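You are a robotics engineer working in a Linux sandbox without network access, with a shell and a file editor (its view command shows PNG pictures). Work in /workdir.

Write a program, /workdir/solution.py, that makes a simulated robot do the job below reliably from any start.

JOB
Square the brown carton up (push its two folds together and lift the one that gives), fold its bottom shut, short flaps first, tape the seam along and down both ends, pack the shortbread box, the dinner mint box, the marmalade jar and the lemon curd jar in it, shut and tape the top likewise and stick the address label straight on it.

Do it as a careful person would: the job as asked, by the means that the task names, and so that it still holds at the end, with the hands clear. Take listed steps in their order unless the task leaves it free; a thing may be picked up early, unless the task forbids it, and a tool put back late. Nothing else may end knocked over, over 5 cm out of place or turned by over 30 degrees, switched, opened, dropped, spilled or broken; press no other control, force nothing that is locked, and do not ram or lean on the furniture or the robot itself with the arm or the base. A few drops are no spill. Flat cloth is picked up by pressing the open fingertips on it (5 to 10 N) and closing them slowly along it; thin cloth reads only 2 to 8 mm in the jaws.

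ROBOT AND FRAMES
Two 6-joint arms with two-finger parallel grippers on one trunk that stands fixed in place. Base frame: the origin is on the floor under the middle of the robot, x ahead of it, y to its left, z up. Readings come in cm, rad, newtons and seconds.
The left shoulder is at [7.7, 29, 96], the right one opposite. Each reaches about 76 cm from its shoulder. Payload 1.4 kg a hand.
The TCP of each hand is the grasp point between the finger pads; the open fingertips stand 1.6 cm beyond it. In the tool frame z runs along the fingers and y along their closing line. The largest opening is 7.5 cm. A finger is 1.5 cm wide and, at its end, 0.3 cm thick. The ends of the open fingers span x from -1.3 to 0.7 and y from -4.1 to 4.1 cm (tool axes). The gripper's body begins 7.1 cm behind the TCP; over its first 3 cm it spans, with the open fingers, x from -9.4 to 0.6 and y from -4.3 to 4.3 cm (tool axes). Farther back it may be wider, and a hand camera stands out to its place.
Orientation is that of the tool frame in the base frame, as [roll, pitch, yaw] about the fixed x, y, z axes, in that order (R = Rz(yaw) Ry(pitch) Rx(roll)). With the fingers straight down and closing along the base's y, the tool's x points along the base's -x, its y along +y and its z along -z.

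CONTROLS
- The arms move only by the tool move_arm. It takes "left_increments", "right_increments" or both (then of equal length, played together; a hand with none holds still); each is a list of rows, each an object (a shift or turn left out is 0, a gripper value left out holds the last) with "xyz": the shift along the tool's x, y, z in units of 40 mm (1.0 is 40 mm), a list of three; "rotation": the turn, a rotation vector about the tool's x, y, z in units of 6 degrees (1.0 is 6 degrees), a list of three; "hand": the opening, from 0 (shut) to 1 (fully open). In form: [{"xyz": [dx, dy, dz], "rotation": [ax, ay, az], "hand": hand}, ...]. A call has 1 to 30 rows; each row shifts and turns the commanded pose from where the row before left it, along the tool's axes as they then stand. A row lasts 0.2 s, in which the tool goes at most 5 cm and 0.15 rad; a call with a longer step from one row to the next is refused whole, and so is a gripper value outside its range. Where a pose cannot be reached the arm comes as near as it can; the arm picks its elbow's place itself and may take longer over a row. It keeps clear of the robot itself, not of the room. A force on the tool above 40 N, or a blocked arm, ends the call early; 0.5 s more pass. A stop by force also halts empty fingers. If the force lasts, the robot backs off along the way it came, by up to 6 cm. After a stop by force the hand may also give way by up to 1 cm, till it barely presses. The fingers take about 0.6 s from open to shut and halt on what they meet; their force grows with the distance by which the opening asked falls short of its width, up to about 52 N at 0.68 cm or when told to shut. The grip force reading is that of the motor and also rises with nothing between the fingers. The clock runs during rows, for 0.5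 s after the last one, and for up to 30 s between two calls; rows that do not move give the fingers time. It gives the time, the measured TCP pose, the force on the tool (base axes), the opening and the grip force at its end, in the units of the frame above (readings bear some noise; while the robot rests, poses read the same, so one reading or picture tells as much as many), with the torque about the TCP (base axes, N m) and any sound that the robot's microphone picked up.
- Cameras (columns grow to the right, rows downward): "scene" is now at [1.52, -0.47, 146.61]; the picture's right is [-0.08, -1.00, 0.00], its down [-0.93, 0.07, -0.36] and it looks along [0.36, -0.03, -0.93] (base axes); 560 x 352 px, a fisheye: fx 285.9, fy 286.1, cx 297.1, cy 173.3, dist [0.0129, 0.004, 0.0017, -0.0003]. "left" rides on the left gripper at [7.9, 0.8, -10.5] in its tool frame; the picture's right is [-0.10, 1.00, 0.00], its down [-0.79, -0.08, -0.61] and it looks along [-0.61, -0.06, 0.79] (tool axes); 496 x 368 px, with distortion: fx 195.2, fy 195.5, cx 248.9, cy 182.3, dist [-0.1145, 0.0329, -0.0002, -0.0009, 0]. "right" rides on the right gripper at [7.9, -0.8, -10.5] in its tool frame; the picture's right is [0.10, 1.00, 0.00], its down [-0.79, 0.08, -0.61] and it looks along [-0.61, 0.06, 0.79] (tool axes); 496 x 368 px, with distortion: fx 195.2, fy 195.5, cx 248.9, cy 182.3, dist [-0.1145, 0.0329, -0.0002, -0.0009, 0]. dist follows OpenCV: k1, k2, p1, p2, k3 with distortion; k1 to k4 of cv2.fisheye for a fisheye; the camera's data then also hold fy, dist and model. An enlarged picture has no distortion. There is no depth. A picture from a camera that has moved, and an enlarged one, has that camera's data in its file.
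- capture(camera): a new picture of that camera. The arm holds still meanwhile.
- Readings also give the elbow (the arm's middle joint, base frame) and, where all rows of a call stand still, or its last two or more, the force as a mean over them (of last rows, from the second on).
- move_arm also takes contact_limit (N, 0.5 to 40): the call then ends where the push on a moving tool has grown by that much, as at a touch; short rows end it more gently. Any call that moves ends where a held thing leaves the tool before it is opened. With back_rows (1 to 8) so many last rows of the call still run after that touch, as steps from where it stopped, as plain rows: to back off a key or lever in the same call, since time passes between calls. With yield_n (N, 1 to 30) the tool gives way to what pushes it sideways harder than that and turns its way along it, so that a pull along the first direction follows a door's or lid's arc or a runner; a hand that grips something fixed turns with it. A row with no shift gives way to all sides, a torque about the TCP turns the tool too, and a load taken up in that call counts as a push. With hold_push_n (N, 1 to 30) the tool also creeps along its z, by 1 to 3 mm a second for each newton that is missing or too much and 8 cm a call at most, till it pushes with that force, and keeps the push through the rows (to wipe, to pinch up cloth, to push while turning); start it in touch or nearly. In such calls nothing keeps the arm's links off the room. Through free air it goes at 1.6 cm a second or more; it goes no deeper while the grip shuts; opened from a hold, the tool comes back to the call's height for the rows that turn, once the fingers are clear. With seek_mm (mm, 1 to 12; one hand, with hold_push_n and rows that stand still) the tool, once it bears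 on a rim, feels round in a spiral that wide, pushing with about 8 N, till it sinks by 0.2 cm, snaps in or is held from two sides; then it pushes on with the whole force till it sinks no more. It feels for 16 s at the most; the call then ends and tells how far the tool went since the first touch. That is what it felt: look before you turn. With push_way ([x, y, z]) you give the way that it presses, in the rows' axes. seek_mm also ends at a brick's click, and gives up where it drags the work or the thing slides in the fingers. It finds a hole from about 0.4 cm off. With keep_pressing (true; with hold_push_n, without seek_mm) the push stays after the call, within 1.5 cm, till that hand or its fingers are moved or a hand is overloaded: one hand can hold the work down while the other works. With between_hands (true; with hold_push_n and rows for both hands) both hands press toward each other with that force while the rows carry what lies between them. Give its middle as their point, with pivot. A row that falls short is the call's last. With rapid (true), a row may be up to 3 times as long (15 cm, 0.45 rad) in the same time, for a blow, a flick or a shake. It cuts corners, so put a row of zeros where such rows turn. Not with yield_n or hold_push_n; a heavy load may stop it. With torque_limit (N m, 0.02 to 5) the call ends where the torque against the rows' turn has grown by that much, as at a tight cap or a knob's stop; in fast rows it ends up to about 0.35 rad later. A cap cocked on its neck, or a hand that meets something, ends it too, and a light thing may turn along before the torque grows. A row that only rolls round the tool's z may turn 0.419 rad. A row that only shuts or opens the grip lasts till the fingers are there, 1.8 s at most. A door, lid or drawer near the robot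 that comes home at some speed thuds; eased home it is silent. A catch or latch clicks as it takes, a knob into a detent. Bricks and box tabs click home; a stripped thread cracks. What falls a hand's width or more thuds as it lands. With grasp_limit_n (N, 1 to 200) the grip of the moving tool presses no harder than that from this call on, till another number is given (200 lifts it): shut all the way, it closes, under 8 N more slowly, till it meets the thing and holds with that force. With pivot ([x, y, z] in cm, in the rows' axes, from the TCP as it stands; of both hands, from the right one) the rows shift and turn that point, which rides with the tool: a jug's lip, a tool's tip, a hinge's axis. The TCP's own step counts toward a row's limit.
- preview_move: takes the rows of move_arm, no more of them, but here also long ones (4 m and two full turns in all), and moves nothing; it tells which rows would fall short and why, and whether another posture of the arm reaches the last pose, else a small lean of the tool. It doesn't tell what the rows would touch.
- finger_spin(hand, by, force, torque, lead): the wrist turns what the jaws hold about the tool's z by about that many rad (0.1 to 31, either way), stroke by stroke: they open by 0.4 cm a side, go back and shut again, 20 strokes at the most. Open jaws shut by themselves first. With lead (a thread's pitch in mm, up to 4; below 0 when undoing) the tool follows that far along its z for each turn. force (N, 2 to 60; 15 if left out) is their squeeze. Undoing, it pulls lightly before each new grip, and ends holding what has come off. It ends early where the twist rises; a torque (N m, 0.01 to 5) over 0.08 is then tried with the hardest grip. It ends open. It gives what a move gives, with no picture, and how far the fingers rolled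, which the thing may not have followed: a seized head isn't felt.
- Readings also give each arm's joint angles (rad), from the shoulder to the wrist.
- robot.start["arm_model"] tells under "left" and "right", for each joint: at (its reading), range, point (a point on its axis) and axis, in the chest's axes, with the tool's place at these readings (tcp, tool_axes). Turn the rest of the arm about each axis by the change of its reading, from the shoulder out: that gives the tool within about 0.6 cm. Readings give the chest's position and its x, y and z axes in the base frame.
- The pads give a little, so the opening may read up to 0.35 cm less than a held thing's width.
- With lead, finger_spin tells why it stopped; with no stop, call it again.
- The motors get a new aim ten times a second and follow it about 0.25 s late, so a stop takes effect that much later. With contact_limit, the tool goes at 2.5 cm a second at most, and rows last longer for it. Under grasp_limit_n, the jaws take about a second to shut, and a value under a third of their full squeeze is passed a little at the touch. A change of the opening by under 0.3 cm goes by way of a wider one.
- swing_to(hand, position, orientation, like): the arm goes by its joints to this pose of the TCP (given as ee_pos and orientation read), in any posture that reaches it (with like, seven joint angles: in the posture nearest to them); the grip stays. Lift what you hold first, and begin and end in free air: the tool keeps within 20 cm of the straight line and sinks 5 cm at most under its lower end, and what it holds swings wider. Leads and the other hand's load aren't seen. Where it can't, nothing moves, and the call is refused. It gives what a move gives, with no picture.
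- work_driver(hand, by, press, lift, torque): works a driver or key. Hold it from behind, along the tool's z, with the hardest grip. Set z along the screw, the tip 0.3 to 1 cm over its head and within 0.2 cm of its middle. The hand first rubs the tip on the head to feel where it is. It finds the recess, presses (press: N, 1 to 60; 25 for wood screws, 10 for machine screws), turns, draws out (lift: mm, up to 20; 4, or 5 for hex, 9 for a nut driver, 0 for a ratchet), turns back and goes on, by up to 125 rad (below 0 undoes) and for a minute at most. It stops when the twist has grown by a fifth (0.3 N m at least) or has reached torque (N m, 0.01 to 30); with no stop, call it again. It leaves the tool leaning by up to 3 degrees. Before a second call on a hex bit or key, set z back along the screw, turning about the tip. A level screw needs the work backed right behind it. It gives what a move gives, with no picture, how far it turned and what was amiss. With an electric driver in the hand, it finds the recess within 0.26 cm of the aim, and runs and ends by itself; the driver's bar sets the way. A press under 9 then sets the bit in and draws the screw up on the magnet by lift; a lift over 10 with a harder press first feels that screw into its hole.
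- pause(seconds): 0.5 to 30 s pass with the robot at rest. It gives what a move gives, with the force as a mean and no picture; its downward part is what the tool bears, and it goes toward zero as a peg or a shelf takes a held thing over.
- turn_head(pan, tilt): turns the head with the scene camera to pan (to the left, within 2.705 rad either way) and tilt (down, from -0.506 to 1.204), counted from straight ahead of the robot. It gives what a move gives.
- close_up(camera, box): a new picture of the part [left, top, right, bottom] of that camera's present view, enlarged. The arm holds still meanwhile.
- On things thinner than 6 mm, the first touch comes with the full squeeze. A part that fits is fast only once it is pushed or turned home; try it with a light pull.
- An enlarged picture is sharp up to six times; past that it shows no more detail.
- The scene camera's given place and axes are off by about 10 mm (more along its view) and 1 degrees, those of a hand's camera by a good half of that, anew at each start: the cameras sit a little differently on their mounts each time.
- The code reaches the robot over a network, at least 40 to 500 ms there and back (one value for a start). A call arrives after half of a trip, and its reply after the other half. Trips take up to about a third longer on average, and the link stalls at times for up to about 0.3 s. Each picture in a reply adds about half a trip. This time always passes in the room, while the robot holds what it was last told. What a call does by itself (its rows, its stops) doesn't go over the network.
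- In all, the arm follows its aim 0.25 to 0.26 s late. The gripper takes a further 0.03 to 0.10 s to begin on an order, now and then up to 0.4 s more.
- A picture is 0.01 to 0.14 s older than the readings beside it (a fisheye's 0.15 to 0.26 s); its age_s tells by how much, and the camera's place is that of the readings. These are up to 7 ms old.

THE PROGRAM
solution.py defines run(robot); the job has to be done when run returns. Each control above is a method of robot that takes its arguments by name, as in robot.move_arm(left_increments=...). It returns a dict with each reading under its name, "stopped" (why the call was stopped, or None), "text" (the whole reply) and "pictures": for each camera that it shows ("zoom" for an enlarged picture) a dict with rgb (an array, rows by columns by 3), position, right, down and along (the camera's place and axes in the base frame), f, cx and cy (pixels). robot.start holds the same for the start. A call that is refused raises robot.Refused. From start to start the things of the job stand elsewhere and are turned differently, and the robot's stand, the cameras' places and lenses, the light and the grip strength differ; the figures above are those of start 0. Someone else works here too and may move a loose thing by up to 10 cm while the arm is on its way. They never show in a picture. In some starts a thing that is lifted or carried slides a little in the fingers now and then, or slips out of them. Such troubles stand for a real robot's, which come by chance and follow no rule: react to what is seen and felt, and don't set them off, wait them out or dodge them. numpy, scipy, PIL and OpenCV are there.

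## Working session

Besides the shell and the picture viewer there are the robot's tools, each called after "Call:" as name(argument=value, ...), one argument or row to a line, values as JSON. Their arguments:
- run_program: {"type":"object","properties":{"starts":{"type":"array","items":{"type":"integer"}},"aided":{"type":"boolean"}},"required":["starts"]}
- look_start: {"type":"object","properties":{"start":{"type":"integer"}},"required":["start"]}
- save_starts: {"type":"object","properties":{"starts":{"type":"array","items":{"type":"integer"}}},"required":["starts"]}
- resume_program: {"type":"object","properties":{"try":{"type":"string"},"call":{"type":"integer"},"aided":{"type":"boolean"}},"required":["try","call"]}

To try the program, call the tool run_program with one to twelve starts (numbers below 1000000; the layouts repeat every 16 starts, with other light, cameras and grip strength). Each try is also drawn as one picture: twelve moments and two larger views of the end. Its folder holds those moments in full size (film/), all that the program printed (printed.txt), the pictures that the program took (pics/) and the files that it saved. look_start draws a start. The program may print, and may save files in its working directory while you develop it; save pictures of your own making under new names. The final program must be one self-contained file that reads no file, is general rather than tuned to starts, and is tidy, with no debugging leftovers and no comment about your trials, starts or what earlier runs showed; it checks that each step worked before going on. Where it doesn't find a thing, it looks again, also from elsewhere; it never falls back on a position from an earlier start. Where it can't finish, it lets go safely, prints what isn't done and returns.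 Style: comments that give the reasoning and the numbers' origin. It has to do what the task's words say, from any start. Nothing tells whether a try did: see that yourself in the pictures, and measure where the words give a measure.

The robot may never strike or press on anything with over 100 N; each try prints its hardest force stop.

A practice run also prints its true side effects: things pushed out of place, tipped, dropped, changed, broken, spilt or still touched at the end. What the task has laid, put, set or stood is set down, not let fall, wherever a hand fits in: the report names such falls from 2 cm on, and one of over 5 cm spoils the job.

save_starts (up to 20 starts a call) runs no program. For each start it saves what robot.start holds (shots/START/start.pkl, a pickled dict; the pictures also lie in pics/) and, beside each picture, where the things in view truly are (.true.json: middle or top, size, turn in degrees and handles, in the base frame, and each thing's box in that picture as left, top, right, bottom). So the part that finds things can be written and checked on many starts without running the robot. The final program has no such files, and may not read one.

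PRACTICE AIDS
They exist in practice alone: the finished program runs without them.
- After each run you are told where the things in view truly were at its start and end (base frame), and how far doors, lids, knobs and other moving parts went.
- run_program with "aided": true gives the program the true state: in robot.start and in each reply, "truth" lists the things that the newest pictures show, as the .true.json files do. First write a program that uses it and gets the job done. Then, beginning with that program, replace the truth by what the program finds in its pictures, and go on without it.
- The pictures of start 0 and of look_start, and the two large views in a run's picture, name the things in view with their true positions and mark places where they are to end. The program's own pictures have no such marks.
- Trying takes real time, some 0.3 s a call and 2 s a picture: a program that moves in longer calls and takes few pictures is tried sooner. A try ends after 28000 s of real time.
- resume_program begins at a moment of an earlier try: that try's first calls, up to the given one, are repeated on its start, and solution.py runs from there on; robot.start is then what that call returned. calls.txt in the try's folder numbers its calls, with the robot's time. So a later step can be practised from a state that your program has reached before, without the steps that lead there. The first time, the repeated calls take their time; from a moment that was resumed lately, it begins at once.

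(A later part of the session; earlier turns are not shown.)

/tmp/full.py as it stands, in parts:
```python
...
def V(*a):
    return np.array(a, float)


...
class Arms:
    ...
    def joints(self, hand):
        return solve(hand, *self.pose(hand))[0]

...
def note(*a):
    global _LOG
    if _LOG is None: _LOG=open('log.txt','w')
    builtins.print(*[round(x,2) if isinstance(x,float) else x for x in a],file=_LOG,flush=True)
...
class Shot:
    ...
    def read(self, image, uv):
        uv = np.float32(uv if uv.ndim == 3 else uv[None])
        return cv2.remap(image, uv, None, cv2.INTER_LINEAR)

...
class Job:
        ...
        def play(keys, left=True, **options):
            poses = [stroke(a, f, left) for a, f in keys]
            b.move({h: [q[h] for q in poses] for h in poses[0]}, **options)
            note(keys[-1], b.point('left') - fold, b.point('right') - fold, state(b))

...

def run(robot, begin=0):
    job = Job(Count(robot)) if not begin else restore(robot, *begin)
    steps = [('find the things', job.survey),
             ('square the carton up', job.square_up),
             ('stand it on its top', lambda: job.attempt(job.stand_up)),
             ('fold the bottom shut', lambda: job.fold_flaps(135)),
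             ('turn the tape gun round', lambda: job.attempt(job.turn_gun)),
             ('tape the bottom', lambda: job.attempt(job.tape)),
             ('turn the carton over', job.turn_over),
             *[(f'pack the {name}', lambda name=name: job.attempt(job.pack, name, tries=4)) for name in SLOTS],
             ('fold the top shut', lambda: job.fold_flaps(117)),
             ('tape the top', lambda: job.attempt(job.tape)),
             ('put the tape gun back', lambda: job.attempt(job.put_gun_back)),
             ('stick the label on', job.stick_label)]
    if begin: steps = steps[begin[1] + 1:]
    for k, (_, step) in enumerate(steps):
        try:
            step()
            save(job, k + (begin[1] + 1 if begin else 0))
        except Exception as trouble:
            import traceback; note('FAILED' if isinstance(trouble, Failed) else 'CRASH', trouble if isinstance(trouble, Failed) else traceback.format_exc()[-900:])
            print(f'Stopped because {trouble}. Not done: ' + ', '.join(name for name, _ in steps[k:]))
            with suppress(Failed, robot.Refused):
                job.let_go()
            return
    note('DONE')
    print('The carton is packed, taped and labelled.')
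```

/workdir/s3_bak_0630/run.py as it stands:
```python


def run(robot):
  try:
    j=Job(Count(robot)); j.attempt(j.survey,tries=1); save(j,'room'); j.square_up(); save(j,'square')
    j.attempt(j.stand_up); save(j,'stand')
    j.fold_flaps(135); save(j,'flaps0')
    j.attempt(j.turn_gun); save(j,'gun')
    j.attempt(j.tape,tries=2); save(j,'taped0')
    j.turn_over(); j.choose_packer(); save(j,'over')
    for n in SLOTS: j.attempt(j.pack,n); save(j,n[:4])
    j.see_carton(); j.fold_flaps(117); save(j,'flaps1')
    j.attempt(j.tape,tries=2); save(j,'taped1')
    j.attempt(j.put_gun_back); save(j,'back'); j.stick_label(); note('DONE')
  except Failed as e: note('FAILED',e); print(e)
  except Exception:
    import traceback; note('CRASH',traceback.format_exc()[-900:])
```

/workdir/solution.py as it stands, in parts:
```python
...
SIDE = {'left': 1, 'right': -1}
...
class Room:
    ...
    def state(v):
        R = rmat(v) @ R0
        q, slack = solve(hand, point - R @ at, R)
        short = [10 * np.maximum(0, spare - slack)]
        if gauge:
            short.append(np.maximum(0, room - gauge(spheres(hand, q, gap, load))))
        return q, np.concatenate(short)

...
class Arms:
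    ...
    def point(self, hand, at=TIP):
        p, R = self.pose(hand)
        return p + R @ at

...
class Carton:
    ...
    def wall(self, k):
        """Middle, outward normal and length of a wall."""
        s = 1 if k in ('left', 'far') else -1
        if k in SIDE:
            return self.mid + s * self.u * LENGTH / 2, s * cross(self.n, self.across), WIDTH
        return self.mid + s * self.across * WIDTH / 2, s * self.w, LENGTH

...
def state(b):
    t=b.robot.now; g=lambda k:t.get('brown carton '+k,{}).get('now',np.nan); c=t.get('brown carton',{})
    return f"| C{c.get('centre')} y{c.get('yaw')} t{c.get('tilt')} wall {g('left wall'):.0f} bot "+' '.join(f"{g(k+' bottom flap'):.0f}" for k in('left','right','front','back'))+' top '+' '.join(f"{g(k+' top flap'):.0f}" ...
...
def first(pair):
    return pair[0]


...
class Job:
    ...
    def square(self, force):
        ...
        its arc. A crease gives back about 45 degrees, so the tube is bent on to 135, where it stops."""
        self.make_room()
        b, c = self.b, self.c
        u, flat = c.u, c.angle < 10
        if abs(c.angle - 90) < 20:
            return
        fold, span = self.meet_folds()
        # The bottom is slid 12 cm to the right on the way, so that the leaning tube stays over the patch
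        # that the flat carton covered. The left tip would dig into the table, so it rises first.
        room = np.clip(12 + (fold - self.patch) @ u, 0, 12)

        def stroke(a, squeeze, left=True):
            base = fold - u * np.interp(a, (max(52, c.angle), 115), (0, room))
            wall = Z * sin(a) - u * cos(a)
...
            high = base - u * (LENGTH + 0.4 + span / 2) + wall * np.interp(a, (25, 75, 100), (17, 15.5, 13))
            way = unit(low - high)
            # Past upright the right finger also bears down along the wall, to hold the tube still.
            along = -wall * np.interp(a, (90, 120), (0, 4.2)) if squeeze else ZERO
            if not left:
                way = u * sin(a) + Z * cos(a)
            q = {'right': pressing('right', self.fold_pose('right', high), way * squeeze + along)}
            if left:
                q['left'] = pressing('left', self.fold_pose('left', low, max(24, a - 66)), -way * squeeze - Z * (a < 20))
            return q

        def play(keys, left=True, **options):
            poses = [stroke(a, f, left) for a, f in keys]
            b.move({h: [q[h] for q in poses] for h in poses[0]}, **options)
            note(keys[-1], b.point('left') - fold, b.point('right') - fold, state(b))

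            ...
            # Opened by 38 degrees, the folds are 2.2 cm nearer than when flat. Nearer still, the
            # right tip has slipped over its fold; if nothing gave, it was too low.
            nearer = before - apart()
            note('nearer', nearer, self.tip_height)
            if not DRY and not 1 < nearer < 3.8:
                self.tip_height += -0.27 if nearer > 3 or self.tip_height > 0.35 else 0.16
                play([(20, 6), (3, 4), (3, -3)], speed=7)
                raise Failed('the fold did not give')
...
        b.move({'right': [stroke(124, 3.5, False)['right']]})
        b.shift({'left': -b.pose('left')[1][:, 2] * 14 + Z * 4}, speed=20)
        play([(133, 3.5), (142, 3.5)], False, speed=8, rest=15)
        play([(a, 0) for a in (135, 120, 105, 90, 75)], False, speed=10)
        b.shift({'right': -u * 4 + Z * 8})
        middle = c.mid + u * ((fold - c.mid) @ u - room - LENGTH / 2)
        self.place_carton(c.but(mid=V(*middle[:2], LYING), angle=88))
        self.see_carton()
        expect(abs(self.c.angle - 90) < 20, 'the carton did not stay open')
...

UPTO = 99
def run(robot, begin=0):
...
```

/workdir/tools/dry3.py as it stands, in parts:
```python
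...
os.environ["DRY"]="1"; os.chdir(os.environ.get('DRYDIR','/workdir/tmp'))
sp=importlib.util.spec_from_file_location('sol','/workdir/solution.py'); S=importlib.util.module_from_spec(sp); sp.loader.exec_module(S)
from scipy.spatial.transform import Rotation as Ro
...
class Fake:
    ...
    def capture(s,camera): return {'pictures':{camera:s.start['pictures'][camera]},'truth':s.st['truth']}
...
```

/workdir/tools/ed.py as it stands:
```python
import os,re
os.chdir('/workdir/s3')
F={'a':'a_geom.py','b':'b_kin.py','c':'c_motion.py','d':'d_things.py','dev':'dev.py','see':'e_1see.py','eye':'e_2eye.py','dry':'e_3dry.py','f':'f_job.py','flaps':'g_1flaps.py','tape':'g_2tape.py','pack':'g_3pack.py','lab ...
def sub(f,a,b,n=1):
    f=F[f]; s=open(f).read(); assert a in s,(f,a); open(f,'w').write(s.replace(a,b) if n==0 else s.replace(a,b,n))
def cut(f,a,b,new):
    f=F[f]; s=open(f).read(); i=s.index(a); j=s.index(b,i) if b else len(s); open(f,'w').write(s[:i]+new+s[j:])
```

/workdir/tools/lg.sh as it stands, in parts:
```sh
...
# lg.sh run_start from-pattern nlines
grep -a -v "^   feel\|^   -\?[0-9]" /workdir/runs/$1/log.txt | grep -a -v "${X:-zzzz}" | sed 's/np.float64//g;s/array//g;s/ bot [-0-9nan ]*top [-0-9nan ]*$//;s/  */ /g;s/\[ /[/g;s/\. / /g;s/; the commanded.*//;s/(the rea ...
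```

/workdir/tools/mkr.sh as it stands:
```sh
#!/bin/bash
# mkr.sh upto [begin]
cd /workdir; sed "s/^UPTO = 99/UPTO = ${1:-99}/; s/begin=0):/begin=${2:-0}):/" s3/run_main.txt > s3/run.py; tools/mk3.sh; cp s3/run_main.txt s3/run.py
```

Call:
run_program(
  starts=[9,10,11,4],
  aided=true,
)

```text
start 9: the program ran to its end; ended at 1023 s after 521 calls; force stops 1, the hardest at 40 N; side effects: none; picture: runs/067_start9/film.png
truly, at the start (base frame, cm): brown carton middle [47.4, -2.8, 74.2], turned -80.0 degrees; shortbread box middle [63.1, 19.0, 75.8], turned -41.0 degrees; brown carton inside top [43.1, -3.6, 82.8], turned -80.0 degrees; dinner mint box middle [67.1, 5.6, 75.5], turned 171.0 degrees; marmalade jar middle [39.3, 28.6, 77.0], turned -175.0 degrees; lemon curd jar middle [34.8, 21.2, 77.0], turned -93.0 degrees; address label middle [73.9, -23.4, 81.5], turned -104.0 degrees; brown carton front bottom flap middle [38.2, -4.4, 74.2], turned to 0.0 degrees (shut 90.0, open 0.0); brown carton left bottom flap middle [38.0, -0.9, 74.9], turned to 0.0 degrees (shut 90.0, open 0.0); brown carton back bottom flap middle [41.1, -21.2, 75.2], turned to 0.0 degrees (shut 90.0, open 0.0); brown carton left wall middle [46.8, 0.6, 74.9], turned to 2.0 degrees (shut 90.0, open 0.0); brown carton back wall middle [50.4, -19.6, 75.2], turned to 178.0 degrees (shut 90.0, open 0.0); brown carton left top flap middle [55.7, 2.2, 74.9], turned to 0.0 degrees (shut 90.0, open 0.0); brown carton front top flap middle [56.7, -1.2, 74.2], turned to 0.0 degrees (shut 90.0, open 0.0); microwave timer dial middle [58.0, 46.7, 100.7], turned to 0.0 degrees (shut 0.0, open 300.0); microwave power dial middle [58.0, 46.7, 110.4], turned to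 180.0 degrees (shut 0.0, open 180.0)
truly, at the end (base frame, cm): brown carton middle [51.9, 7.8, 79.2], turned -35.0 degrees; marmalade jar middle [43.1, 8.2, 77.7], turned -79.0 degrees; lemon curd jar middle [38.7, 1.6, 77.7], turned -9.0 degrees; address label middle [45.7, -2.8, 84.5], turned 55.0 degrees; microwave timer dial middle [58.0, 46.7, 100.7], turned to 0.0 degrees (shut 0.0, open 300.0); microwave power dial middle [58.0, 46.7, 110.4], turned to 180.0 degrees (shut 0.0, open 180.0); red tape gun middle [58.1, -45.3, 76.9], turned 9.0 degrees; brown carton left wall middle [37.0, 7.6, 79.2], turned to 89.3 degrees (shut 90.0, open 0.0); microwave door middle [60.8, 69.6, 105.1], turned to 0.0 degrees (shut 0.0, open 100.0); brown carton left top flap middle [40.6, 5.1, 83.9], turned to 89.8 degrees (shut 90.0, open 0.0); brown carton back wall middle [42.1, -6.6, 79.2], turned to 90.7 degrees (shut 90.0, open 0.0); brown carton back top flap middle [44.6, -3.0, 84.3], turned to 89.9 degrees (shut 90.0, open 0.0)
truly, parts that move: brown carton front bottom flap turns from 90 (shut) to 0 (open) degrees: 0 at the start, -1.5 to 90.3 on the way, 90 at the end; brown carton left bottom flap turns from 90 (shut) to 0 (open) degrees: 0 at the start, -0.5 to 148.1 on the way, 89.7 at the end; brown carton back bottom flap turns from 90 (shut) to 0 (open) degrees: 0 at the start, -1.5 to 90.3 on the way, 90 at the end; brown carton left wall turns from 90 (shut) to 0 (open) degrees: 2 at the start, 2 to 135 on the way, 89.3 at the end; brown carton back wall turns from 90 (shut) to 0 (open) degrees: 178 at the start, 45 to 178 on the way, 90.7 at the end; brown carton left top flap turns from 90 (shut) to 0 (open) degrees: 0 at the start, -1.7 to 113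 on the way, 89.8 at the end; brown carton front top flap turns from 90 (shut) to 0 (open) degrees: 0 at the start, -2.8 to 90.3 on the way, 90 at the end; microwave timer dial turns from 0 (shut) to 300 (open) degrees: 0 at the start, 0 to 0 on the way, 0 at the end
Trying again: stopped in row 17 (left hand): the arm was blocked; the commanded pose is now the measured one
Trying again: stopped in row 13 (left hand): the force on the tool passed its limit at 40 N (the readings are from after the stop); the commanded pose is now the measured one
Trying again: the shortbread box cannot be taken
Trying again: the far flap did not stay folded
Trying again: the far flap did not stay folded
The carton is packed, taped and labelled.

start 10: the program ran to its end; ended at 963 s after 417 calls; force stops 1, the hardest at 43 N; side effects: none; picture: runs/067_start10/film.png
truly, at the start (base frame, cm): brown carton middle [42.5, -12.5, 74.2], turned -98.0 degrees; shortbread box middle [28.6, 17.6, 75.8], turned 97.0 degrees; brown carton inside top [38.1, -11.9, 82.8], turned -98.0 degrees; dinner mint box middle [42.0, 9.6, 75.5], turned 129.0 degrees; marmalade jar middle [54.5, 21.1, 77.0], turned -25.0 degrees; lemon curd jar middle [53.0, 10.5, 77.0], turned -72.0 degrees; address label middle [64.0, -31.9, 81.5], turned -90.0 degrees; brown carton back bottom flap middle [30.9, -28.0, 75.2], turned to 0.0 degrees (shut 90.0, open 0.0); brown carton front bottom flap middle [33.2, -11.2, 74.2], turned to 0.0 degrees (shut 90.0, open 0.0); brown carton back wall middle [40.2, -29.3, 75.2], turned to 178.0 degrees (shut 90.0, open 0.0); brown carton left bottom flap middle [34.0, -7.8, 74.9], turned to 0.0 degrees (shut 90.0, open 0.0); brown carton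 left wall middle [42.9, -9.0, 74.9], turned to 2.0 degrees (shut 90.0, open 0.0); microwave timer dial middle [53.0, 36.6, 100.7], turned to 0.0 degrees (shut 0.0, open 300.0); microwave power dial middle [53.0, 36.6, 110.4], turned to 180.0 degrees (shut 0.0, open 180.0); brown carton back top flap middle [49.4, -30.6, 75.2], turned to 0.0 degrees (shut 90.0, open 0.0); brown carton front top flap middle [51.8, -13.8, 74.2], turned to 0.0 degrees (shut 90.0, open 0.0)
truly, at the end (base frame, cm): brown carton middle [48.5, -12.0, 79.2], turned -56.0 degrees; marmalade jar middle [39.6, -8.5, 77.7], turned 38.0 degrees; lemon curd jar middle [33.8, -12.7, 77.7], turned 9.0 degrees; address label middle [38.8, -19.4, 84.5], turned 34.0 degrees; microwave timer dial middle [53.0, 36.6, 100.7], turned to 0.0 degrees (shut 0.0, open 300.0); microwave power dial middle [53.0, 36.6, 110.4], turned to 180.0 degrees (shut 0.0, open 180.0); brown carton back top flap middle [37.8, -19.5, 84.3], turned to 89.9 degrees (shut 90.0, open 0.0); brown carton right top flap middle [45.7, -23.5, 83.9], turned to 89.7 degrees (shut 90.0, open 0.0); microwave door middle [55.8, 59.6, 105.1], turned to 0.0 degrees (shut 0.0, open 100.0); brown carton back wall middle [34.2, -21.9, 79.2], turned to 90.9 degrees (shut 90.0, open 0.0); brown carton right wall middle [48.1, -27.1, 79.2], turned to 89.1 degrees (shut 90.0, open 0.0); brown carton front top flap middle [44.9, -14.4, 84.3], turned to 90.0 degrees (shut 90.0, open 0.0); brown carton back bottom flap middle [37.8, -19.5, 74.2], turned to 90.0 degrees (shut 90.0, open 0.0); red tape gun middle [51.3, -53.9, 76.9], turned 2.0 degrees; brown carton left top flap middle [37.0, -10.4, 83.9], turned to 89.7 degrees (shut 90.0, open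 0.0); top sink unit drawer middle [59.6, 59.5, 78.8], slid to 0.0 (shut 0.0, open 47.5)
truly, parts that move: brown carton back bottom flap turns from 90 (shut) to 0 (open) degrees: 0 at the start, 0 to 90.3 on the way, 90 at the end; brown carton front bottom flap turns from 90 (shut) to 0 (open) degrees: 0 at the start, 0 to 90.3 on the way, 90 at the end; brown carton back wall turns from 90 (shut) to 0 (open) degrees: 178 at the start, 45 to 178 on the way, 90.9 at the end; brown carton left bottom flap turns from 90 (shut) to 0 (open) degrees: 0 at the start, 0 to 147.6 on the way, 89.7 at the end; brown carton left wall turns from 90 (shut) to 0 (open) degrees: 2 at the start, 2 to 135 on the way, 89.1 at the end; microwave timer dial turns from 0 (shut) to 300 (open) degrees: 0 at the start, 0 to 0 on the way, 0 at the end; microwave power dial turns from 0 (shut) to 180 (open) degrees: 180 at the start, 180 to 180 on the way, 180 at the end; brown carton back top flap turns from 90 (shut) to 0 (open) degrees: 0 at the start, -1.5 to 90.1 on the way, 89.9 at the end
Trying again: stopped in row 15 (left hand): the force on the tool passed its limit at 43 N (the readings are from after the stop); the commanded pose is now the measured one
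Trying again: the label is not in the hand
The carton is packed, taped and labelled.

start 11: the program ran to its end; ended at 952 s after 392 calls; force stops 1, the hardest at 48 N; side effects: none; picture: runs/067_start11/film.png
truly, at the start (base frame, cm): brown carton middle [34.1, -9.7, 74.2], turned -94.0 degrees; shortbread box middle [25.5, 15.2, 75.8], turned 85.0 degrees; brown carton inside top [29.6, -9.4, 82.8], turned -94.0 degrees; dinner mint box middle [55.0, -18.7, 75.5], turned -160.0 degrees; marmalade jar middle [50.3, 8.7, 77.0], turned -68.0 degrees; lemon curd jar middle [38.4, 19.2, 77.0], turned 102.0 degrees; address label middle [61.2, -34.6, 81.5], turned -88.0 degrees; microwave timer dial middle [48.0, 36.6, 100.7], turned to 0.0 degrees (shut 0.0, open 300.0); brown carton back wall middle [33.0, -26.6, 75.2], turned to 178.0 degrees (shut 90.0, open 0.0); microwave power dial middle [48.0, 36.6, 110.4], turned to 180.0 degrees (shut 0.0, open 180.0); brown carton back top flap middle [42.3, -27.3, 75.2], turned to 0.0 degrees (shut 90.0, open 0.0); brown carton back bottom flap middle [23.6, -26.0, 75.2], turned to 0.0 degrees (shut 90.0, open 0.0); brown carton left wall middle [34.3, -6.2, 74.9], turned to 2.0 degrees (shut 90.0, open 0.0); brown carton front top flap middle [43.5, -10.3, 74.2], turned to 0.0 degrees (shut 90.0, open 0.0); brown carton front bottom flap middle [24.7, -9.1, 74.2], turned to 0.0 degrees (shut 90.0, open 0.0); brown carton left top flap middle [43.3, -6.8, 74.9], turned to 0.0 degrees (shut 90.0, open 0.0)
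truly, at the end (base frame, cm): brown carton middle [49.9, -0.2, 79.2], turned -44.0 degrees; marmalade jar middle [52.7, -9.9, 77.7], turned -9.0 degrees; lemon curd jar middle [48.0, -15.3, 77.7], turned 77.0 degrees; address label middle [42.2, -9.6, 84.5], turned 46.0 degrees; microwave timer dial middle [48.0, 36.6, 100.7], turned to 0.0 degrees (shut 0.0, open 300.0); microwave power dial middle [48.0, 36.6, 110.4], turned to 180.0 degrees (shut 0.0, open 180.0); microwave door middle [50.8, 59.6, 105.1], turned to 0.0 degrees (shut 0.0, open 100.0); red tape gun middle [44.2, -53.7, 76.9], turned -1.0 degrees; top sink unit drawer middle [54.6, 59.5, 78.8], slid to 0.0 (shut 0.0, open 47.5); brown carton back wall middle [38.0, -12.9, 79.2], turned to 90.9 degrees (shut 90.0, open 0.0); brown carton back top flap middle [41.0, -9.7, 84.3], turned to 90.1 degrees (shut 90.0, open 0.0); brown carton right top flap middle [49.6, -12.0, 83.9], turned to 89.8 degrees (shut 90.0, open 0.0); microwave turntable middle [67.3, 58.7, 95.8], turned to 0.0 degrees (shut 0.0, open 90.0); brown carton right wall middle [52.7, -15.0, 79.2], turned to 89.1 degrees (shut 90.0, open 0.0); label feeder middle [63.8, -34.5, 77.7], turned -88.0 degrees; brown carton back bottom flap middle [41.0, -9.7, 74.2], turned to 90.0 degrees (shut 90.0, open 0.0)
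truly, parts that move: microwave timer dial turns from 0 (shut) to 300 (open) degrees: 0 at the start, 0 to 0 on the way, 0 at the end; brown carton back wall turns from 90 (shut) to 0 (open) degrees: 178 at the start, 45 to 178 on the way, 90.9 at the end; microwave power dial turns from 0 (shut) to 180 (open) degrees: 180 at the start, 180 to 180 on the way, 180 at the end; brown carton back top flap turns from 90 (shut) to 0 (open) degrees: 0 at the start, -1.4 to 90.2 on the way, 90.1 at the end; brown carton back bottom flap turns from 90 (shut) to 0 (open) degrees: 0 at the start, -1.5 to 90.3 on the way, 90 at the end; brown carton left wall turns from 90 (shut) to 0 (open) degrees: 2 at the start, 2 to 135 on the way, 89.1 at the end; brown carton front top flap turns from 90 (shut) to 0 (open) degrees: 0 at the start, -0.9 to 90.3 on the way, 90.1 at the end; brown carton front bottom flap turns from 90 (shut) to 0 (open) degrees: 0 at the start, -1.5 to 90.2 on the way, 90 at the end
Trying again: stopped in row 12 (left hand): the force on the tool passed its limit at 48 N (the readings are from after the stop); the commanded pose is now the measured one
Trying again: the arms cannot move the carton to any free place
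The carton is packed, taped and labelled.

start 4: the program ran to its end; ended at 935 s after 415 calls; force stops 1, the hardest at 51 N; side effects: none; picture: runs/067_start4/film.png
truly, at the start (base frame, cm): brown carton middle [29.4, -4.1, 74.2], turned -89.0 degrees; shortbread box middle [37.1, 20.9, 75.8], turned 102.0 degrees; brown carton inside top [24.9, -4.1, 82.8], turned -89.0 degrees; dinner mint box middle [56.4, -5.9, 75.5], turned 73.0 degrees; marmalade jar middle [45.8, 24.8, 77.0], turned -80.0 degrees; lemon curd jar middle [28.7, 21.1, 77.0], turned -16.0 degrees; address label middle [58.9, -28.2, 81.5], turned -85.0 degrees; microwave timer dial middle [43.0, 41.7, 100.7], turned to 0.0 degrees (shut 0.0, open 300.0); brown carton front bottom flap middle [20.0, -4.1, 74.2], turned to 0.0 degrees (shut 90.0, open 0.0); brown carton left bottom flap middle [20.4, -0.6, 74.9], turned to 0.0 degrees (shut 90.0, open 0.0); brown carton left wall middle [29.4, -0.5, 74.9], turned to 2.0 degrees (shut 90.0, open 0.0); brown carton back wall middle [29.6, -21.0, 75.2], turned to 178.0 degrees (shut 90.0, open 0.0); brown carton back bottom flap middle [20.2, -21.1, 75.2], turned to 0.0 degrees (shut 90.0, open 0.0); brown carton left top flap middle [38.4, -0.5, 74.9], turned to 0.0 degrees (shut 90.0, open 0.0); brown carton front top flap middle [38.8, -4.0, 74.2], turned to 0.0 degrees (shut 90.0, open 0.0); brown carton back top flap middle [38.9, -21.0, 75.2], turned to 0.0 degrees (shut 90.0, open 0.0)
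truly, at the end (base frame, cm): brown carton middle [42.4, -9.5, 79.2], turned -57.0 degrees; address label middle [32.6, -17.2, 84.6], turned 36.0 degrees; microwave timer dial middle [43.0, 41.7, 100.7], turned to 0.0 degrees (shut 0.0, open 300.0); microwave power dial middle [43.0, 41.7, 110.4], turned to 180.0 degrees (shut 0.0, open 180.0); microwave door middle [45.8, 64.6, 105.1], turned to 0.0 degrees (shut 0.0, open 100.0); red tape gun middle [36.3, -50.1, 76.9], turned 15.0 degrees; brown carton right top flap middle [39.5, -21.0, 83.9], turned to 89.8 degrees (shut 90.0, open 0.0); brown carton back top flap middle [31.7, -16.9, 84.3], turned to 89.8 degrees (shut 90.0, open 0.0); brown carton right wall middle [41.9, -24.6, 79.2], turned to 89.1 degrees (shut 90.0, open 0.0); brown carton back wall middle [28.1, -19.2, 79.2], turned to 90.9 degrees (shut 90.0, open 0.0); brown carton front top flap middle [38.8, -11.9, 84.3], turned to 90.1 degrees (shut 90.0, open 0.0); top sink unit drawer middle [49.6, 64.5, 78.8], slid to 0.0 (shut 0.0, open 47.5); brown carton left top flap middle [31.0, -7.8, 83.9], turned to 89.8 degrees (shut 90.0, open 0.0); label feeder middle [61.5, -28.0, 77.7], turned -85.0 degrees; brown carton left bottom flap middle [31.0, -7.8, 74.5], turned to 89.7 degrees (shut 90.0, open 0.0); brown carton left wall middle [28.6, -4.2, 79.2], turned to 89.1 degrees (shut 90.0, open 0.0)
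truly, parts that move: microwave timer dial turns from 0 (shut) to 300 (open) degrees: 0 at the start, 0 to 0 on the way, 0 at the end; brown carton front bottom flap turns from 90 (shut) to 0 (open) degrees: 0 at the start, -0.9 to 90.2 on the way, 90 at the end; brown carton left bottom flap turns from 90 (shut) to 0 (open) degrees: 0 at the start, -2 to 142.5 on the way, 89.7 at the end; brown carton left wall turns from 90 (shut) to 0 (open) degrees: 2 at the start, 2 to 135 on the way, 89.1 at the end; brown carton back wall turns from 90 (shut) to 0 (open) degrees: 178 at the start, 45 to 178 on the way, 90.9 at the end; brown carton back bottom flap turns from 90 (shut) to 0 (open) degrees: 0 at the start, -0.7 to 90.3 on the way, 90 at the end; brown carton left top flap turns from 90 (shut) to 0 (open) degrees: 0 at the start, -1.2 to 121.6 on the way, 89.8 at the end; brown carton front top flap turns from 90 (shut) to 0 (open) degrees: 0 at the start, -0.6 to 90.3 on the way, 90.1 at the end
Trying again: the fold did not give
Trying again: stopped in row 11 (left hand): the force on the tool passed its limit at 51 N (the readings are from after the stop); the commanded pose is now the measured one
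The carton is packed, taped and labelled.
```

```bash
cd /workdir; for s in 9 10 11 4; do echo "## $s"; grep -a -B3 -A3 'STOP' runs/067_start$s/log.txt | grep -av 'feel\|anchor' | sed 's/np.float64//g;s/array//g;s/ bot [-0-9nan ]*top [-0-9nan ]*$//;s/  */ /g' | cut -c1-150; done
```

```text
## 9
(2, 5) [ 0.1 -0.3 0.1] [ 7.6 -40.3 0.8] | C[47.4, -2.9, 74.2] y-80.0 t0 wall 2
 force 41 [([-14., 24., 2.]), ([ 11., -25., -2.])]
(2, 26) [ 0.1 -0.9 0.4] [ 7.2 -39.3 0.9] | C[47.4, -2.8, 74.2] y-80.0 t0 wall 2
STOP 42 stopped in row 17 (left hand): the arm was blocked; the commanded pose is now th [0.0, 0.0]
AGAIN <lambda> stopped in row 17 (left hand): the arm was blocked; the commanded pose is now the measured one
--
(14, 26) [ 0.3 -1.1 0.6] [ 6.9 -39.1 4. ] | C[47.7, -3.0, 74.6] y-81.0 t2 wall 15
(38, 5) [ 0.1 -0.3 0.1] [ 6.9 -37.3 9.7] | C[47.6, -2.8, 74.5] y-81.0 t2 wall 35
nearer 1.78 -0.05
STOP 76 stopped in row 13 (left hand): the force on the tool passed its limit at 40 N (t [0.0, 0.0]
AGAIN <lambda> stopped in row 13 (left hand): the force on the tool passed its limit at 40 N (the readings are from after the stop); the commanded pos
## 10
(14, 26) [ 0.2 -1.3 0.5] [ -5.6 -39.3 4.1] | C[42.5, -12.4, 74.2] y-99.0 t0 wall 13
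(38, 5) [ 0.4 -0.4 0.3] [ -4.9 -37.3 9.8] | C[42.6, -12.4, 74.2] y-99.0 t0 wall 34
nearer 1.78 -0.05
STOP 43 stopped in row 15 (left hand): the force on the tool passed its limit at 43 N (t [0.0, 0.0]
AGAIN <lambda> stopped in row 15 (left hand): the force on the tool passed its limit at 43 N (the readings are from after the stop); the commanded pos
## 11
(14, 26) [-0.2 -0.9 0.5] [ -2.3 -40.3 4. ] | C[33.8, -9.9, 74.3] y-93.0 t0 wall 13
(38, 5) [-0.3 -0. 0.1] [ -2.1 -38. 9.8] | C[33.7, -9.6, 74.2] y-93.0 t0 wall 34
nearer 1.86 -0.05
STOP 44 stopped in row 12 (left hand): the force on the tool passed its limit at 48 N (t [0.0, 0.0]
AGAIN <lambda> stopped in row 12 (left hand): the force on the tool passed its limit at 48 N (the readings are from after the stop); the commanded pos
## 4
(14, 26) [-0.1 -0.7 0.4] [ 0.4 -40.3 4.4] | C[29.4, -4.2, 74.3] y-90.0 t1 wall 14
(38, 5) [-0.1 0.1 0.1] [ 1. -38.3 9.8] | C[29.6, -3.9, 74.3] y-89.0 t1 wall 32
nearer 1.56 0.11
STOP 74 stopped in row 11 (left hand): the force on the tool passed its limit at 51 N (t [0.0, 0.0]
AGAIN <lambda> stopped in row 11 (left hand): the force on the tool passed its limit at 51 N (the readings are from after the stop); the commanded pos
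```

```bash
cd /workdir; sed -n 42,46p runs/067_start11/calls.txt | cut -c1-420; grep -a "ckpt 0" runs/067_start11/log.txt; grep -a -A7 'STOP' runs/067_start11/log.txt | cut -c1-170; cp solution.py /tmp/full.py; python3 - <<'EOF'
s=open('/workdir/solution.py').read()
a="        play([(a, 4 if a < 60 else 2.8) for a in (40, 52, 66, 82, 98, 112, 124) if a > c.angle], speed=10)\n"
assert a in s
s=s.replace(a,"""        for a in range(40, 126, 6):
            play([(a, 4 if a < 60 else 2.8)], speed=10)
            note('    F', V(*b.last['left_force']), V(*b.last['left_torque']) * 10, V(*b.last['right_force']), V(*b.last['left_joint angles']) * 10, np.degrees(b.joints('left') - b.told['left']))
            if a in (88, 100, 112): b.robot.capture(camera='scene')
        return
""").replace("UPTO = 99","UPTO = 1").replace("begin=0):","begin=('067_start11', 0)):")
open('/workdir/solution.py','w').write(s)
EOF
```

```text
42 59.1 s move_arm
43 62.0 s move_arm
44 65.0 s move_arm
45 68.2 s pause
46 70.1 s move_arm
== ckpt 0 call 11 t 2.1
STOP 44 stopped in row 12 (left hand): the force on the tool passed its limit at 48 N (t [0.0, 0.0]
AGAIN <lambda> stopped in row 12 (left hand): the force on the tool passed its limit at 48 N (the readings are from after the stop); the commanded pose is now the measure
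anchor right [-0.1 -0.  -0.2] {'left'}
anchor left [-0.1  0.  -0.2] set()
  see#50 0.78 [ 33.5 -19.6  75.4] 85 n0 a6 [0, 0, 2, -2] | err [ 0.4 -0.3 -0.5] 1 a10 [0, 0, 0, -2] res 0.0
beside 0.39 1.36 [array([-0.3, -4.1, -9.1]), array([ 0.3,  4.1, -9.1])]
  approach 0.8 0.14
   feel 1 [-0.06, -0.06]
```

Call:
resume_program(
  try="067_start11",
  call=11,
  aided=true,
)

```text
start 11: the program ran to its end; ended at 118 s after 87 calls; force stops 1, the hardest at 47 N; side effects: gift carton right is still touched; gift carton left is still touched; gift carton left top is still touched; picture: runs/068_start11/film.png
truly, at the start (base frame, cm): brown carton middle [34.1, -9.7, 74.2], turned -94.0 degrees; shortbread box middle [25.5, 15.2, 75.8], turned 85.0 degrees; brown carton inside top [29.6, -9.4, 82.8], turned -94.0 degrees; dinner mint box middle [55.0, -18.7, 75.5], turned -160.0 degrees; marmalade jar middle [50.3, 8.7, 77.0], turned -68.0 degrees; lemon curd jar middle [38.4, 19.2, 77.0], turned 102.0 degrees; address label middle [61.2, -34.6, 81.5], turned -88.0 degrees; microwave timer dial middle [48.0, 36.6, 100.7], turned to 0.0 degrees (shut 0.0, open 300.0); brown carton back wall middle [33.0, -26.6, 75.2], turned to 178.0 degrees (shut 90.0, open 0.0); microwave power dial middle [48.0, 36.6, 110.4], turned to 180.0 degrees (shut 0.0, open 180.0); brown carton back top flap middle [42.3, -27.3, 75.2], turned to 0.0 degrees (shut 90.0, open 0.0); brown carton back bottom flap middle [23.6, -26.0, 75.2], turned to 0.0 degrees (shut 90.0, open 0.0); brown carton left wall middle [34.3, -6.2, 74.9], turned to 2.0 degrees (shut 90.0, open 0.0); brown carton front top flap middle [43.5, -10.3, 74.2], turned to 0.0 degrees (shut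 90.0, open 0.0); brown carton front bottom flap middle [24.7, -9.1, 74.2], turned to 0.0 degrees (shut 90.0, open 0.0); brown carton left top flap middle [43.3, -6.8, 74.9], turned to 0.0 degrees (shut 90.0, open 0.0)
truly, at the end (base frame, cm): brown carton middle [32.7, -21.9, 75.3], turned -95.0 degrees; shortbread box middle [25.5, 15.2, 75.8], turned 85.0 degrees; brown carton inside top [28.2, -22.3, 84.0], turned -95.0 degrees; dinner mint box middle [49.2, 19.6, 75.5], turned -160.0 degrees; marmalade jar middle [50.3, 8.7, 77.0], turned -68.0 degrees; lemon curd jar middle [38.4, 19.2, 77.0], turned 102.0 degrees; address label middle [61.2, -34.6, 81.5], turned -88.0 degrees; brown carton right wall middle [32.1, -29.2, 81.5], turned to 129.5 degrees (shut 90.0, open 0.0); brown carton left wall middle [34.3, -5.2, 83.7], turned to 129.5 degrees (shut 90.0, open 0.0); brown carton right top flap middle [41.0, -30.1, 81.5], turned to -0.0 degrees (shut 90.0, open 0.0); brown carton right bottom flap middle [23.1, -28.4, 81.5], turned to -0.0 degrees (shut 90.0, open 0.0); brown carton left top flap middle [43.3, -6.1, 83.7], turned to 1.4 degrees (shut 90.0, open 0.0); brown carton left bottom flap middle [25.4, -4.3, 83.7], turned to 0.0 degrees (shut 90.0, open 0.0); brown carton back wall middle [33.6, -12.5, 89.8], turned to 50.5 degrees (shut 90.0, open 0.0); brown carton front top flap middle [42.1, -22.8, 75.3], turned to 0.0 degrees (shut 90.0, open 0.0); brown carton front bottom flap middle [23.4, -21.0, 75.3], turned to 0.1 degrees (shut 90.0, open 0.0)
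truly, parts that move: microwave timer dial turns from 0 (shut) to 300 (open) degrees: 0 at the start, 0 to 0 on the way, 0 at the end; brown carton back wall turns from 90 (shut) to 0 (open) degrees: 178 at the start, 50.5 to 178 on the way, 50.5 at the end; microwave power dial turns from 0 (shut) to 180 (open) degrees: 180 at the start, 180 to 180 on the way, 180 at the end; brown carton back top flap turns from 90 (shut) to 0 (open) degrees: 0 at the start, 0 to 0 on the way, 0 at the end; brown carton back bottom flap turns from 90 (shut) to 0 (open) degrees: 0 at the start, 0 to 0 on the way, 0 at the end; brown carton left wall turns from 90 (shut) to 0 (open) degrees: 2 at the start, 2 to 129.5 on the way, 129.5 at the end; brown carton front top flap turns from 90 (shut) to 0 (open) degrees: 0 at the start, 0 to 0.1 on the way, 0 at the end; brown carton front bottom flap turns from 90 (shut) to 0 (open) degrees: 0 at the start, 0 to 0.1 on the way, 0.1 at the end
Trying again: stopped in row 2 (left hand): the force on the tool passed its limit at 47 N (the readings are from after the stop); the commanded pose is now the measured one
The carton is packed, taped and labelled.
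```

```bash
cd /workdir; grep -a -A40 'nearer' runs/068_start11/log.txt | grep -av 'feel\|anchor' | sed 's/np.float64//g;s/array//g;s/ bot [-0-9nan ]*top [-0-9nan ]*$//;s/  */ /g' | cut -c1-150 | head -26; ls runs/068_start11/pics | head -20
```

```text
nearer 1.89 -0.05
(40, 4) [-0.1 0. 0.1] [ -2.1 -37.6 10.3] | C[33.9, -9.6, 74.2] y-93.0 t0 wall 36
 F [ 0. 4.5 -3.4] [-1.1 -0.6 -1.1] [-0.4 -5.2 0.7] [ 5.5 7.5 0. 18.4 3.6 12. 5.2] [-0.9 0.7 0.6 2.8 3.5 -1. ]
(46, 4) [-0.2 0.2 0.1] [ -1.9 -36.4 11.6] | C[33.8, -9.5, 74.2] y-93.0 t0 wall 42
 F [ 2.5 3.5 -1.9] [-0.7 -0.1 -0.4] [ 0.1 -6.9 1.7] [ 5.5 7.5 0. 18.4 3.7 12. 5.2] [-1. 1. 0.6 3. 3.6 -1.1]
(52, 4) [-0.4 0.3 0.1] [ -1.8 -35.2 12.7] | C[33.8, -9.4, 74.2] y-92.0 t0 wall 47
 F [ 0.6 5.1 -2.2] [-0.6 0. -0.2] [-1.1 -6.6 2.6] [ 5.5 7.5 0. 18.4 3.8 12.1 5.2] [-1. 1.3 0.6 3.3 3.7 -1.2]
(58, 4) [-0.4 0.2 0.2] [ -1.8 -34.6 13.3] | C[33.8, -9.5, 74.2] y-92.0 t0 wall 51
 F [-6.5 10.3 0.5] [-0.7 -0.1 0.3] [-3.6 -3.9 2.5] [ 5.5 7.5 0. 18.2 4. 12.2 5.3] [-1.9 0.8 1.3 4.4 4.3 -2. ]
(64, 2.8) [-0.5 -0.3 0.1] [ -1.9 -34.3 14. ] | C[33.7, -10.1, 74.2] y-92.0 t0 wall 54
 F [-5.5 12.3 2.6] [-0.4 -0.3 -1.4] [-1.9 -5.3 2.8] [ 5.8 7.5 0. 18.1 4.1 12.6 5.6] [-1.6 0.2 1.6 4.1 4.9 -1.8]
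(70, 2.8) [-0.4 -0.7 0.1] [ -1.9 -33.9 14.5] | C[33.7, -10.4, 74.2] y-93.0 t0 wall 58
 F [-4.7 12.5 2.9] [-0.3 -0.5 -0.9] [ 1.6 -5.5 2.1] [ 5.9 7.7 0. 17.7 4.5 12.8 5.7] [-2.2 0.1 1.3 5.8 5.8 -2.3]
(76, 2.8) [-0.3 -1. 0.2] [ -1.8 -33.4 14.9] | C[33.7, -10.7, 74.2] y-93.0 t0 wall 60
 F [ 1.7 13.6 3.7] [-0.7 -0.5 -1.4] [ 2.4 -7.7 4.9] [ 6.1 7.8 0. 17.4 4.8 13. 5.9] [-2.7 -0.1 1.4 7.1 6.6 -2.9]
(82, 2.8) [-0.3 -1.1 0.2] [ -1.7 -33.2 15.1] | C[33.8, -10.7, 74.2] y-93.0 t0 wall 62
 F [-2.9 15.8 3.9] [ 0.1 -0.1 -1.2] [ 4.8 -9.9 7.5] [ 6.2 7.9 0. 17.1 5.2 13.2 6. ] [-3.3 -0.4 1.7 8.8 7.8 -3.6]
(88, 2.8) [-0.4 -1.1 0.2] [ -1.7 -33.1 15.1] | C[33.8, -10.8, 74.2] y-93.0 t0 wall 62
 F [-2. 19.5 5.4] [-0.7 -0.6 -1.3] [ 3.5 -9.6 14.3] [ 6.3 8. 0. 16.8 5.6 13.6 6.1] [-3.7 -0.8 1.9 10.7 9.5 -4.1]
(94, 2.8) [-0.4 -1.2 0.3] [ -1.7 -33.1 15. ] | C[33.8, -10.8, 74.2] y-93.0 t0 wall 62
 F [ 6.9 14. 9.8] [ 4. -1.8 -1.3] [ 0.9 -12.2 17.8] [ 6.3 7.9 0. 16.9 5.5 13.5 6.2] [-4. -1.2 1.1 14.2 11.8 -4.5]
 force 56 [([ 2., 23., 15.]), ([ 0., -14., 19.])]
(100, 2.8) [-0.4 -1.3 0.2] [ -1.7 -33.7 14.6] | C[33.8, -10.8, 74.2] y-93.0 t0 wall 60
 F [ 1.5 22.6 15.1] [ 2. -4. 0.1] [ 0.5 -13.7 19.1] [ 6. 7.9 0. 17.2 4.9 12.8 6.3] [-4.9 -1.9 0.5 18.3 12.8 -5.3]
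 force 58 [([ 3., 29., 20.]), ([ -2., -15., 18.])]
(106, 2.8) [-0.3 -1.5 0.2] [ -1.8 -34.9 13.8] | C[33.8, -10.8, 74.2] y-93.0 t0 wall 55
013_zoom.json
013_zoom.png
014_zoom.json
014_zoom.png
017_right.json
017_right.png
032_zoom.json
032_zoom.png
066_scene.json
066_scene.png
069_scene.json
069_scene.png
079_zoom.json
079_zoom.png
080_zoom.json
080_zoom.png
081_zoom.json
081_zoom.png
082_zoom.json
082_zoom.png
```

```bash
cd /workdir; cat > /tmp/e.py <<'EOF'
exec(open('/workdir/tools/ed.py').read())
sub('f',"""            base = fold - u * np.interp(a, (max(52, c.angle), 115), (0, room))
""","""            base = fold - u * np.interp(a, (78, 120), (0, room))
""")
sub('f',"low = base + Z * np.interp(a, (38, 52, 100), (0.1, 0.55, 0.9)) + u * span / 2","low = base + Z * 0.1 + wall * np.interp(a, (42, 66), (0, 1.9)) + u * span / 2")
sub('f',"""        play([(a, 4 if a < 60 else 2.8) for a in (40, 52, 66, 82, 98, 112, 124) if a > c.angle], speed=10)
""","""        play([(a, 4 if a < 60 else 2.8) for a in (42, 54, 66, 78) if a > c.angle], speed=10)
        play([(a, 2.8) for a in (90, 102, 113, 124)], speed=10)
""")
sub('f',"The left tip would dig into the table, so it rises first.","A tip that touches the table wedges there, so the left one first goes up the wall.")
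sub('f',"note(keys[-1], b.point('left') - fold, b.point('right') - fold, state(b))","note(keys[-1], b.point('left') - fold, b.point('right') - fold, [V(*b.last[h + '_force']).round() for h in SIDE], state(b))")
EOF
python3 /tmp/e.py; tools/mkr.sh 1 "('067_start11', 0)"; grep -n "^UPTO\|^def run" solution.py; for s in 9 10 11 4; do echo "## $s"; grep -a -B2 -A0 'AGAIN' runs/067_start$s/log.txt | grep -av 'feel\|anchor\|^--' | sed 's/np.float64//g;s/array//g;s/  */ /g' | cut -c1-170 | grep -av "stopped in row\|nearer 1.[5-9]"; done
```

```text
2238:UPTO = 1
2239:def run(robot, begin=('067_start11', 0)):
## 9
(2, 26) [ 0.1 -0.9 0.4] [ 7.2 -39.3 0.9] | C[47.4, -2.8, 74.2] y-80.0 t0 wall 2 bot 0 nan 0 0 top 0 nan 0 0
pinch shortbread box left 5.05 [ 2.1 -1. -0.1]
set 0.01 5.05 | C[52.2, -10.1, 79.2] y-91.0 t90 wall 89 bot 90 n
AGAIN pack the shortbread box cannot be taken
far 90 | C[54.0, -10.9, 79.2] y-53.0 t90 wall 89 bot 90 90 nan nan top 84 81 20 1 [-1.5 6.4 8.4]
 see#395 0.84 [ 47. -16.3 78.9] 129 n1 a90 [88, 88, 7, 0] | err [ 0.1 -0.1 -0.3] 0 a90 [74, 67, 7, 1] res 0.0
AGAIN fold_long the far flap did not stay folded
far 90 | C[53.9, -11.9, 79.2] y-53.0 t90 wall 89 bot 90 90 nan nan top 85 83 26 1 [-2. 6.3 8.1]
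 see#409 0.82 [ 47.1 -17.4 78.9] 128 n1 a90 [88, 88, 10, 0] | err [ 0.1 -0.1 -0.3] 1 a90 [80, 73, 10, 1] res 0.0
AGAIN fold_long the far flap did not stay folded
## 10
label below 0.96 [-0.2 0.8 -0.9] [ 0.2 -0. -0.6]
label held 0.0 [0. 0. 0.] 58.0 -360.0
AGAIN take_label the label is not in the hand
## 11
carried [([-0.9, 12.3, -0.8]), ([ 0.6, -12.6, -0.5])] | C[37.8, -9.7, 91.5] y-85.0 t180 wall 89 bot 90 nan 90 90 top 1 -0 -0 nan
 see#195 0.99 [37.9 -9.7 82.6] 95 n0 a90 [3, 1, 2, 5] | err [ 0. 0.2 -0.2] -0 a90 [1, 0, 2, 1] res 0.2
AGAIN stand_up the arms cannot move the carton to any free place
## 4
nearer 0.42 -0.05
(3, -3) [ 0.3 0.5 -0.1] [ 1.4 -42.5 0.6] | C[29.5, -4.0, 74.2] y-90.0 t0 wall 2 bot -1 nan 1 -0 top 0 nan 0 0
AGAIN <lambda> the fold did not give
```

Call:
resume_program(
  try="067_start11",
  call=11,
  aided=true,
)

```text
start 11: the program ran to its end; ended at 135 s after 76 calls; force stops 1, the hardest at 49 N; side effects: none; picture: runs/069_start11/film.png
truly, at the start (base frame, cm): brown carton middle [34.1, -9.7, 74.2], turned -94.0 degrees; shortbread box middle [25.5, 15.2, 75.8], turned 85.0 degrees; brown carton inside top [29.6, -9.4, 82.8], turned -94.0 degrees; dinner mint box middle [55.0, -18.7, 75.5], turned -160.0 degrees; marmalade jar middle [50.3, 8.7, 77.0], turned -68.0 degrees; lemon curd jar middle [38.4, 19.2, 77.0], turned 102.0 degrees; address label middle [61.2, -34.6, 81.5], turned -88.0 degrees; microwave timer dial middle [48.0, 36.6, 100.7], turned to 0.0 degrees (shut 0.0, open 300.0); brown carton back wall middle [33.0, -26.6, 75.2], turned to 178.0 degrees (shut 90.0, open 0.0); microwave power dial middle [48.0, 36.6, 110.4], turned to 180.0 degrees (shut 0.0, open 180.0); brown carton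 back top flap middle [42.3, -27.3, 75.2], turned to 0.0 degrees (shut 90.0, open 0.0); brown carton back bottom flap middle [23.6, -26.0, 75.2], turned to 0.0 degrees (shut 90.0, open 0.0); brown carton left wall middle [34.3, -6.2, 74.9], turned to 2.0 degrees (shut 90.0, open 0.0); brown carton front top flap middle [43.5, -10.3, 74.2], turned to 0.0 degrees (shut 90.0, open 0.0); brown carton front bottom flap middle [24.7, -9.1, 74.2], turned to 0.0 degrees (shut 90.0, open 0.0); brown carton left top flap middle [43.3, -6.8, 74.9], turned to 0.0 degrees (shut 90.0, open 0.0)
truly, at the end (base frame, cm): brown carton middle [33.0, -15.9, 74.2], turned -93.0 degrees; shortbread box middle [27.1, 21.8, 75.8], turned 85.0 degrees; dinner mint box middle [49.0, 19.6, 75.5], turned -159.0 degrees; marmalade jar middle [50.3, 8.7, 77.0], turned -68.0 degrees; lemon curd jar middle [38.4, 19.2, 77.0], turned 102.0 degrees; address label middle [61.2, -34.6, 81.5], turned -88.0 degrees; brown carton back wall middle [32.8, -19.8, 91.1], turned to 103.2 degrees (shut 90.0, open 0.0); brown carton left wall middle [33.5, -5.7, 82.7], turned to 76.8 degrees (shut 90.0, open 0.0); brown carton back top flap middle [42.2, -20.2, 91.1], turned to 0.0 degrees (shut 90.0, open 0.0); brown carton back bottom flap middle [23.4, -19.3, 91.1], turned to 0.0 degrees (shut 90.0, open 0.0); brown carton right wall middle [32.3, -30.0, 82.6], turned to 76.8 degrees (shut 90.0, open 0.0); brown carton left top flap middle [42.5, -6.2, 82.7], turned to 0.9 degrees (shut 90.0, open 0.0); brown carton left bottom flap middle [24.5, -5.2, 82.7], turned to 0.1 degrees (shut 90.0, open 0.0); brown carton right top flap middle [41.3, -30.4, 82.6], turned to 0.1 degrees (shut 90.0, open 0.0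); brown carton right bottom flap middle [23.3, -29.6, 82.6], turned to -0.0 degrees (shut 90.0, open 0.0); brown carton front top flap middle [42.4, -16.4, 74.2], turned to 0.7 degrees (shut 90.0, open 0.0)
truly, parts that move: microwave timer dial turns from 0 (shut) to 300 (open) degrees: 0 at the start, 0 to 0 on the way, 0 at the end; brown carton back wall turns from 90 (shut) to 0 (open) degrees: 178 at the start, 50.9 to 178 on the way, 103.2 at the end; microwave power dial turns from 0 (shut) to 180 (open) degrees: 180 at the start, 180 to 180 on the way, 180 at the end; brown carton back top flap turns from 90 (shut) to 0 (open) degrees: 0 at the start, 0 to 0 on the way, 0 at the end; brown carton back bottom flap turns from 90 (shut) to 0 (open) degrees: 0 at the start, 0 to 0 on the way, 0 at the end; brown carton left wall turns from 90 (shut) to 0 (open) degrees: 2 at the start, 2 to 129.1 on the way, 76.8 at the end; brown carton front top flap turns from 90 (shut) to 0 (open) degrees: 0 at the start, 0 to 0.8 on the way, 0.7 at the end; brown carton front bottom flap turns from 90 (shut) to 0 (open) degrees: 0 at the start, 0 to 0.7 on the way, 0.6 at the end
Trying again: stopped in row 8 (left hand): the force on the tool passed its limit at 49 N (the readings are from after the stop); the commanded pose is now the measured one
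The carton is packed, taped and labelled.
```

```bash
cd /workdir; grep -a -A60 'nearer' runs/069_start11/log.txt | grep -av 'feel\|anchor\|^   [-0-9]' | sed 's/np.float64//g;s/array//g;s/ bot [-0-9nan ]*top [-0-9nan ]*$//;s/  */ /g' | cut -c1-170 | head -26
```

```text
nearer 1.95 -0.05
(78, 2.8) [-0.5 0.8 1. ] [ -1.1 -28.5 16.3] [([ 2., 3., -2.]), ([-3., -6., 10.])] | C[33.8, -9.1, 74.7] y-91.0 t2 wall 75
STOP 46 stopped in row 8 (left hand): the force on the tool passed its limit at 49 N (th [0.0, 0.0]
AGAIN <lambda> stopped in row 8 (left hand): the force on the tool passed its limit at 49 N (the readings are from after the stop); the commanded pose is now the measured
 see#52 0.83 [ 33.5 -16.7 76.5] 87 n0 a16 [-1, -2, 2, 1] | err [ 0.2 -0.2 -0.4] 0 a17 [-1, 0, 0, 1] res 0.0
place shortbread box left 7.64 [25.3 15.1 75.8] [27.4 22.2 75.8]
 below 1.0 [0.7 0.8 0.3] -1.47
pinch shortbread box left 4.99 [ 0.4 0.5 -0.6]
set -0.08 4.99 | C[33.8, -8.4, 74.2] y-94.0 t0 wall 17 bot 0 nan 
beside 0.41 0.0 [([-0.2, -4.1, -9.1]), ([ 0.2, 4.1, -9.1])]
 approach 0.86 0.06
squeeze {'left': ([0. , 0. , 0.4]), 'right': ([ 0. , 0. , -0.1])} -0.36
(78, 2.8) [-0. -1. 1.7] [ -1.5 -27.2 14.7] [([ 1., 0., -2.]), ([-0., -3., -0.])] | C[33.6, -9.6, 75.2] y-92.0 t5 wall 88
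(124, 2.8) [ -0.5 -11.4 2.2] [ -1.8 -29.6 10.2] [([ 1., 2., -0.]), ([ 2., -1., 2.])] | C[32.8, -19.2, 75.7] y-93.0 t7 wall 126
(142, 3.5) [ 0.4 1. 13.1] [ -1.5 -27.5 8. ] [([-0., 2., -1.]), ([ 0., -3., 7.])] | C[32.9, -17.8, 74.2] y-93.0 t0 wall 129
(75, 0) [ 0.4 0.9 13.2] [ -1.8 -28.4 14.5] [([ 0., 0., -1.]), ([ 3., -0., -1.])] | C[33.0, -15.9, 74.2] y-93.0 t0 wall 105
 see#87 0.97 [ 32.9 -17.5 82.6] 88 n0 a80 [-1, 1, 1, 0] | err [ 0. 0.2 -0.1] 0 a78 [0, 0, 0, 0] res 0.0
== ckpt 1 call 87 t 134.7
DONE
```

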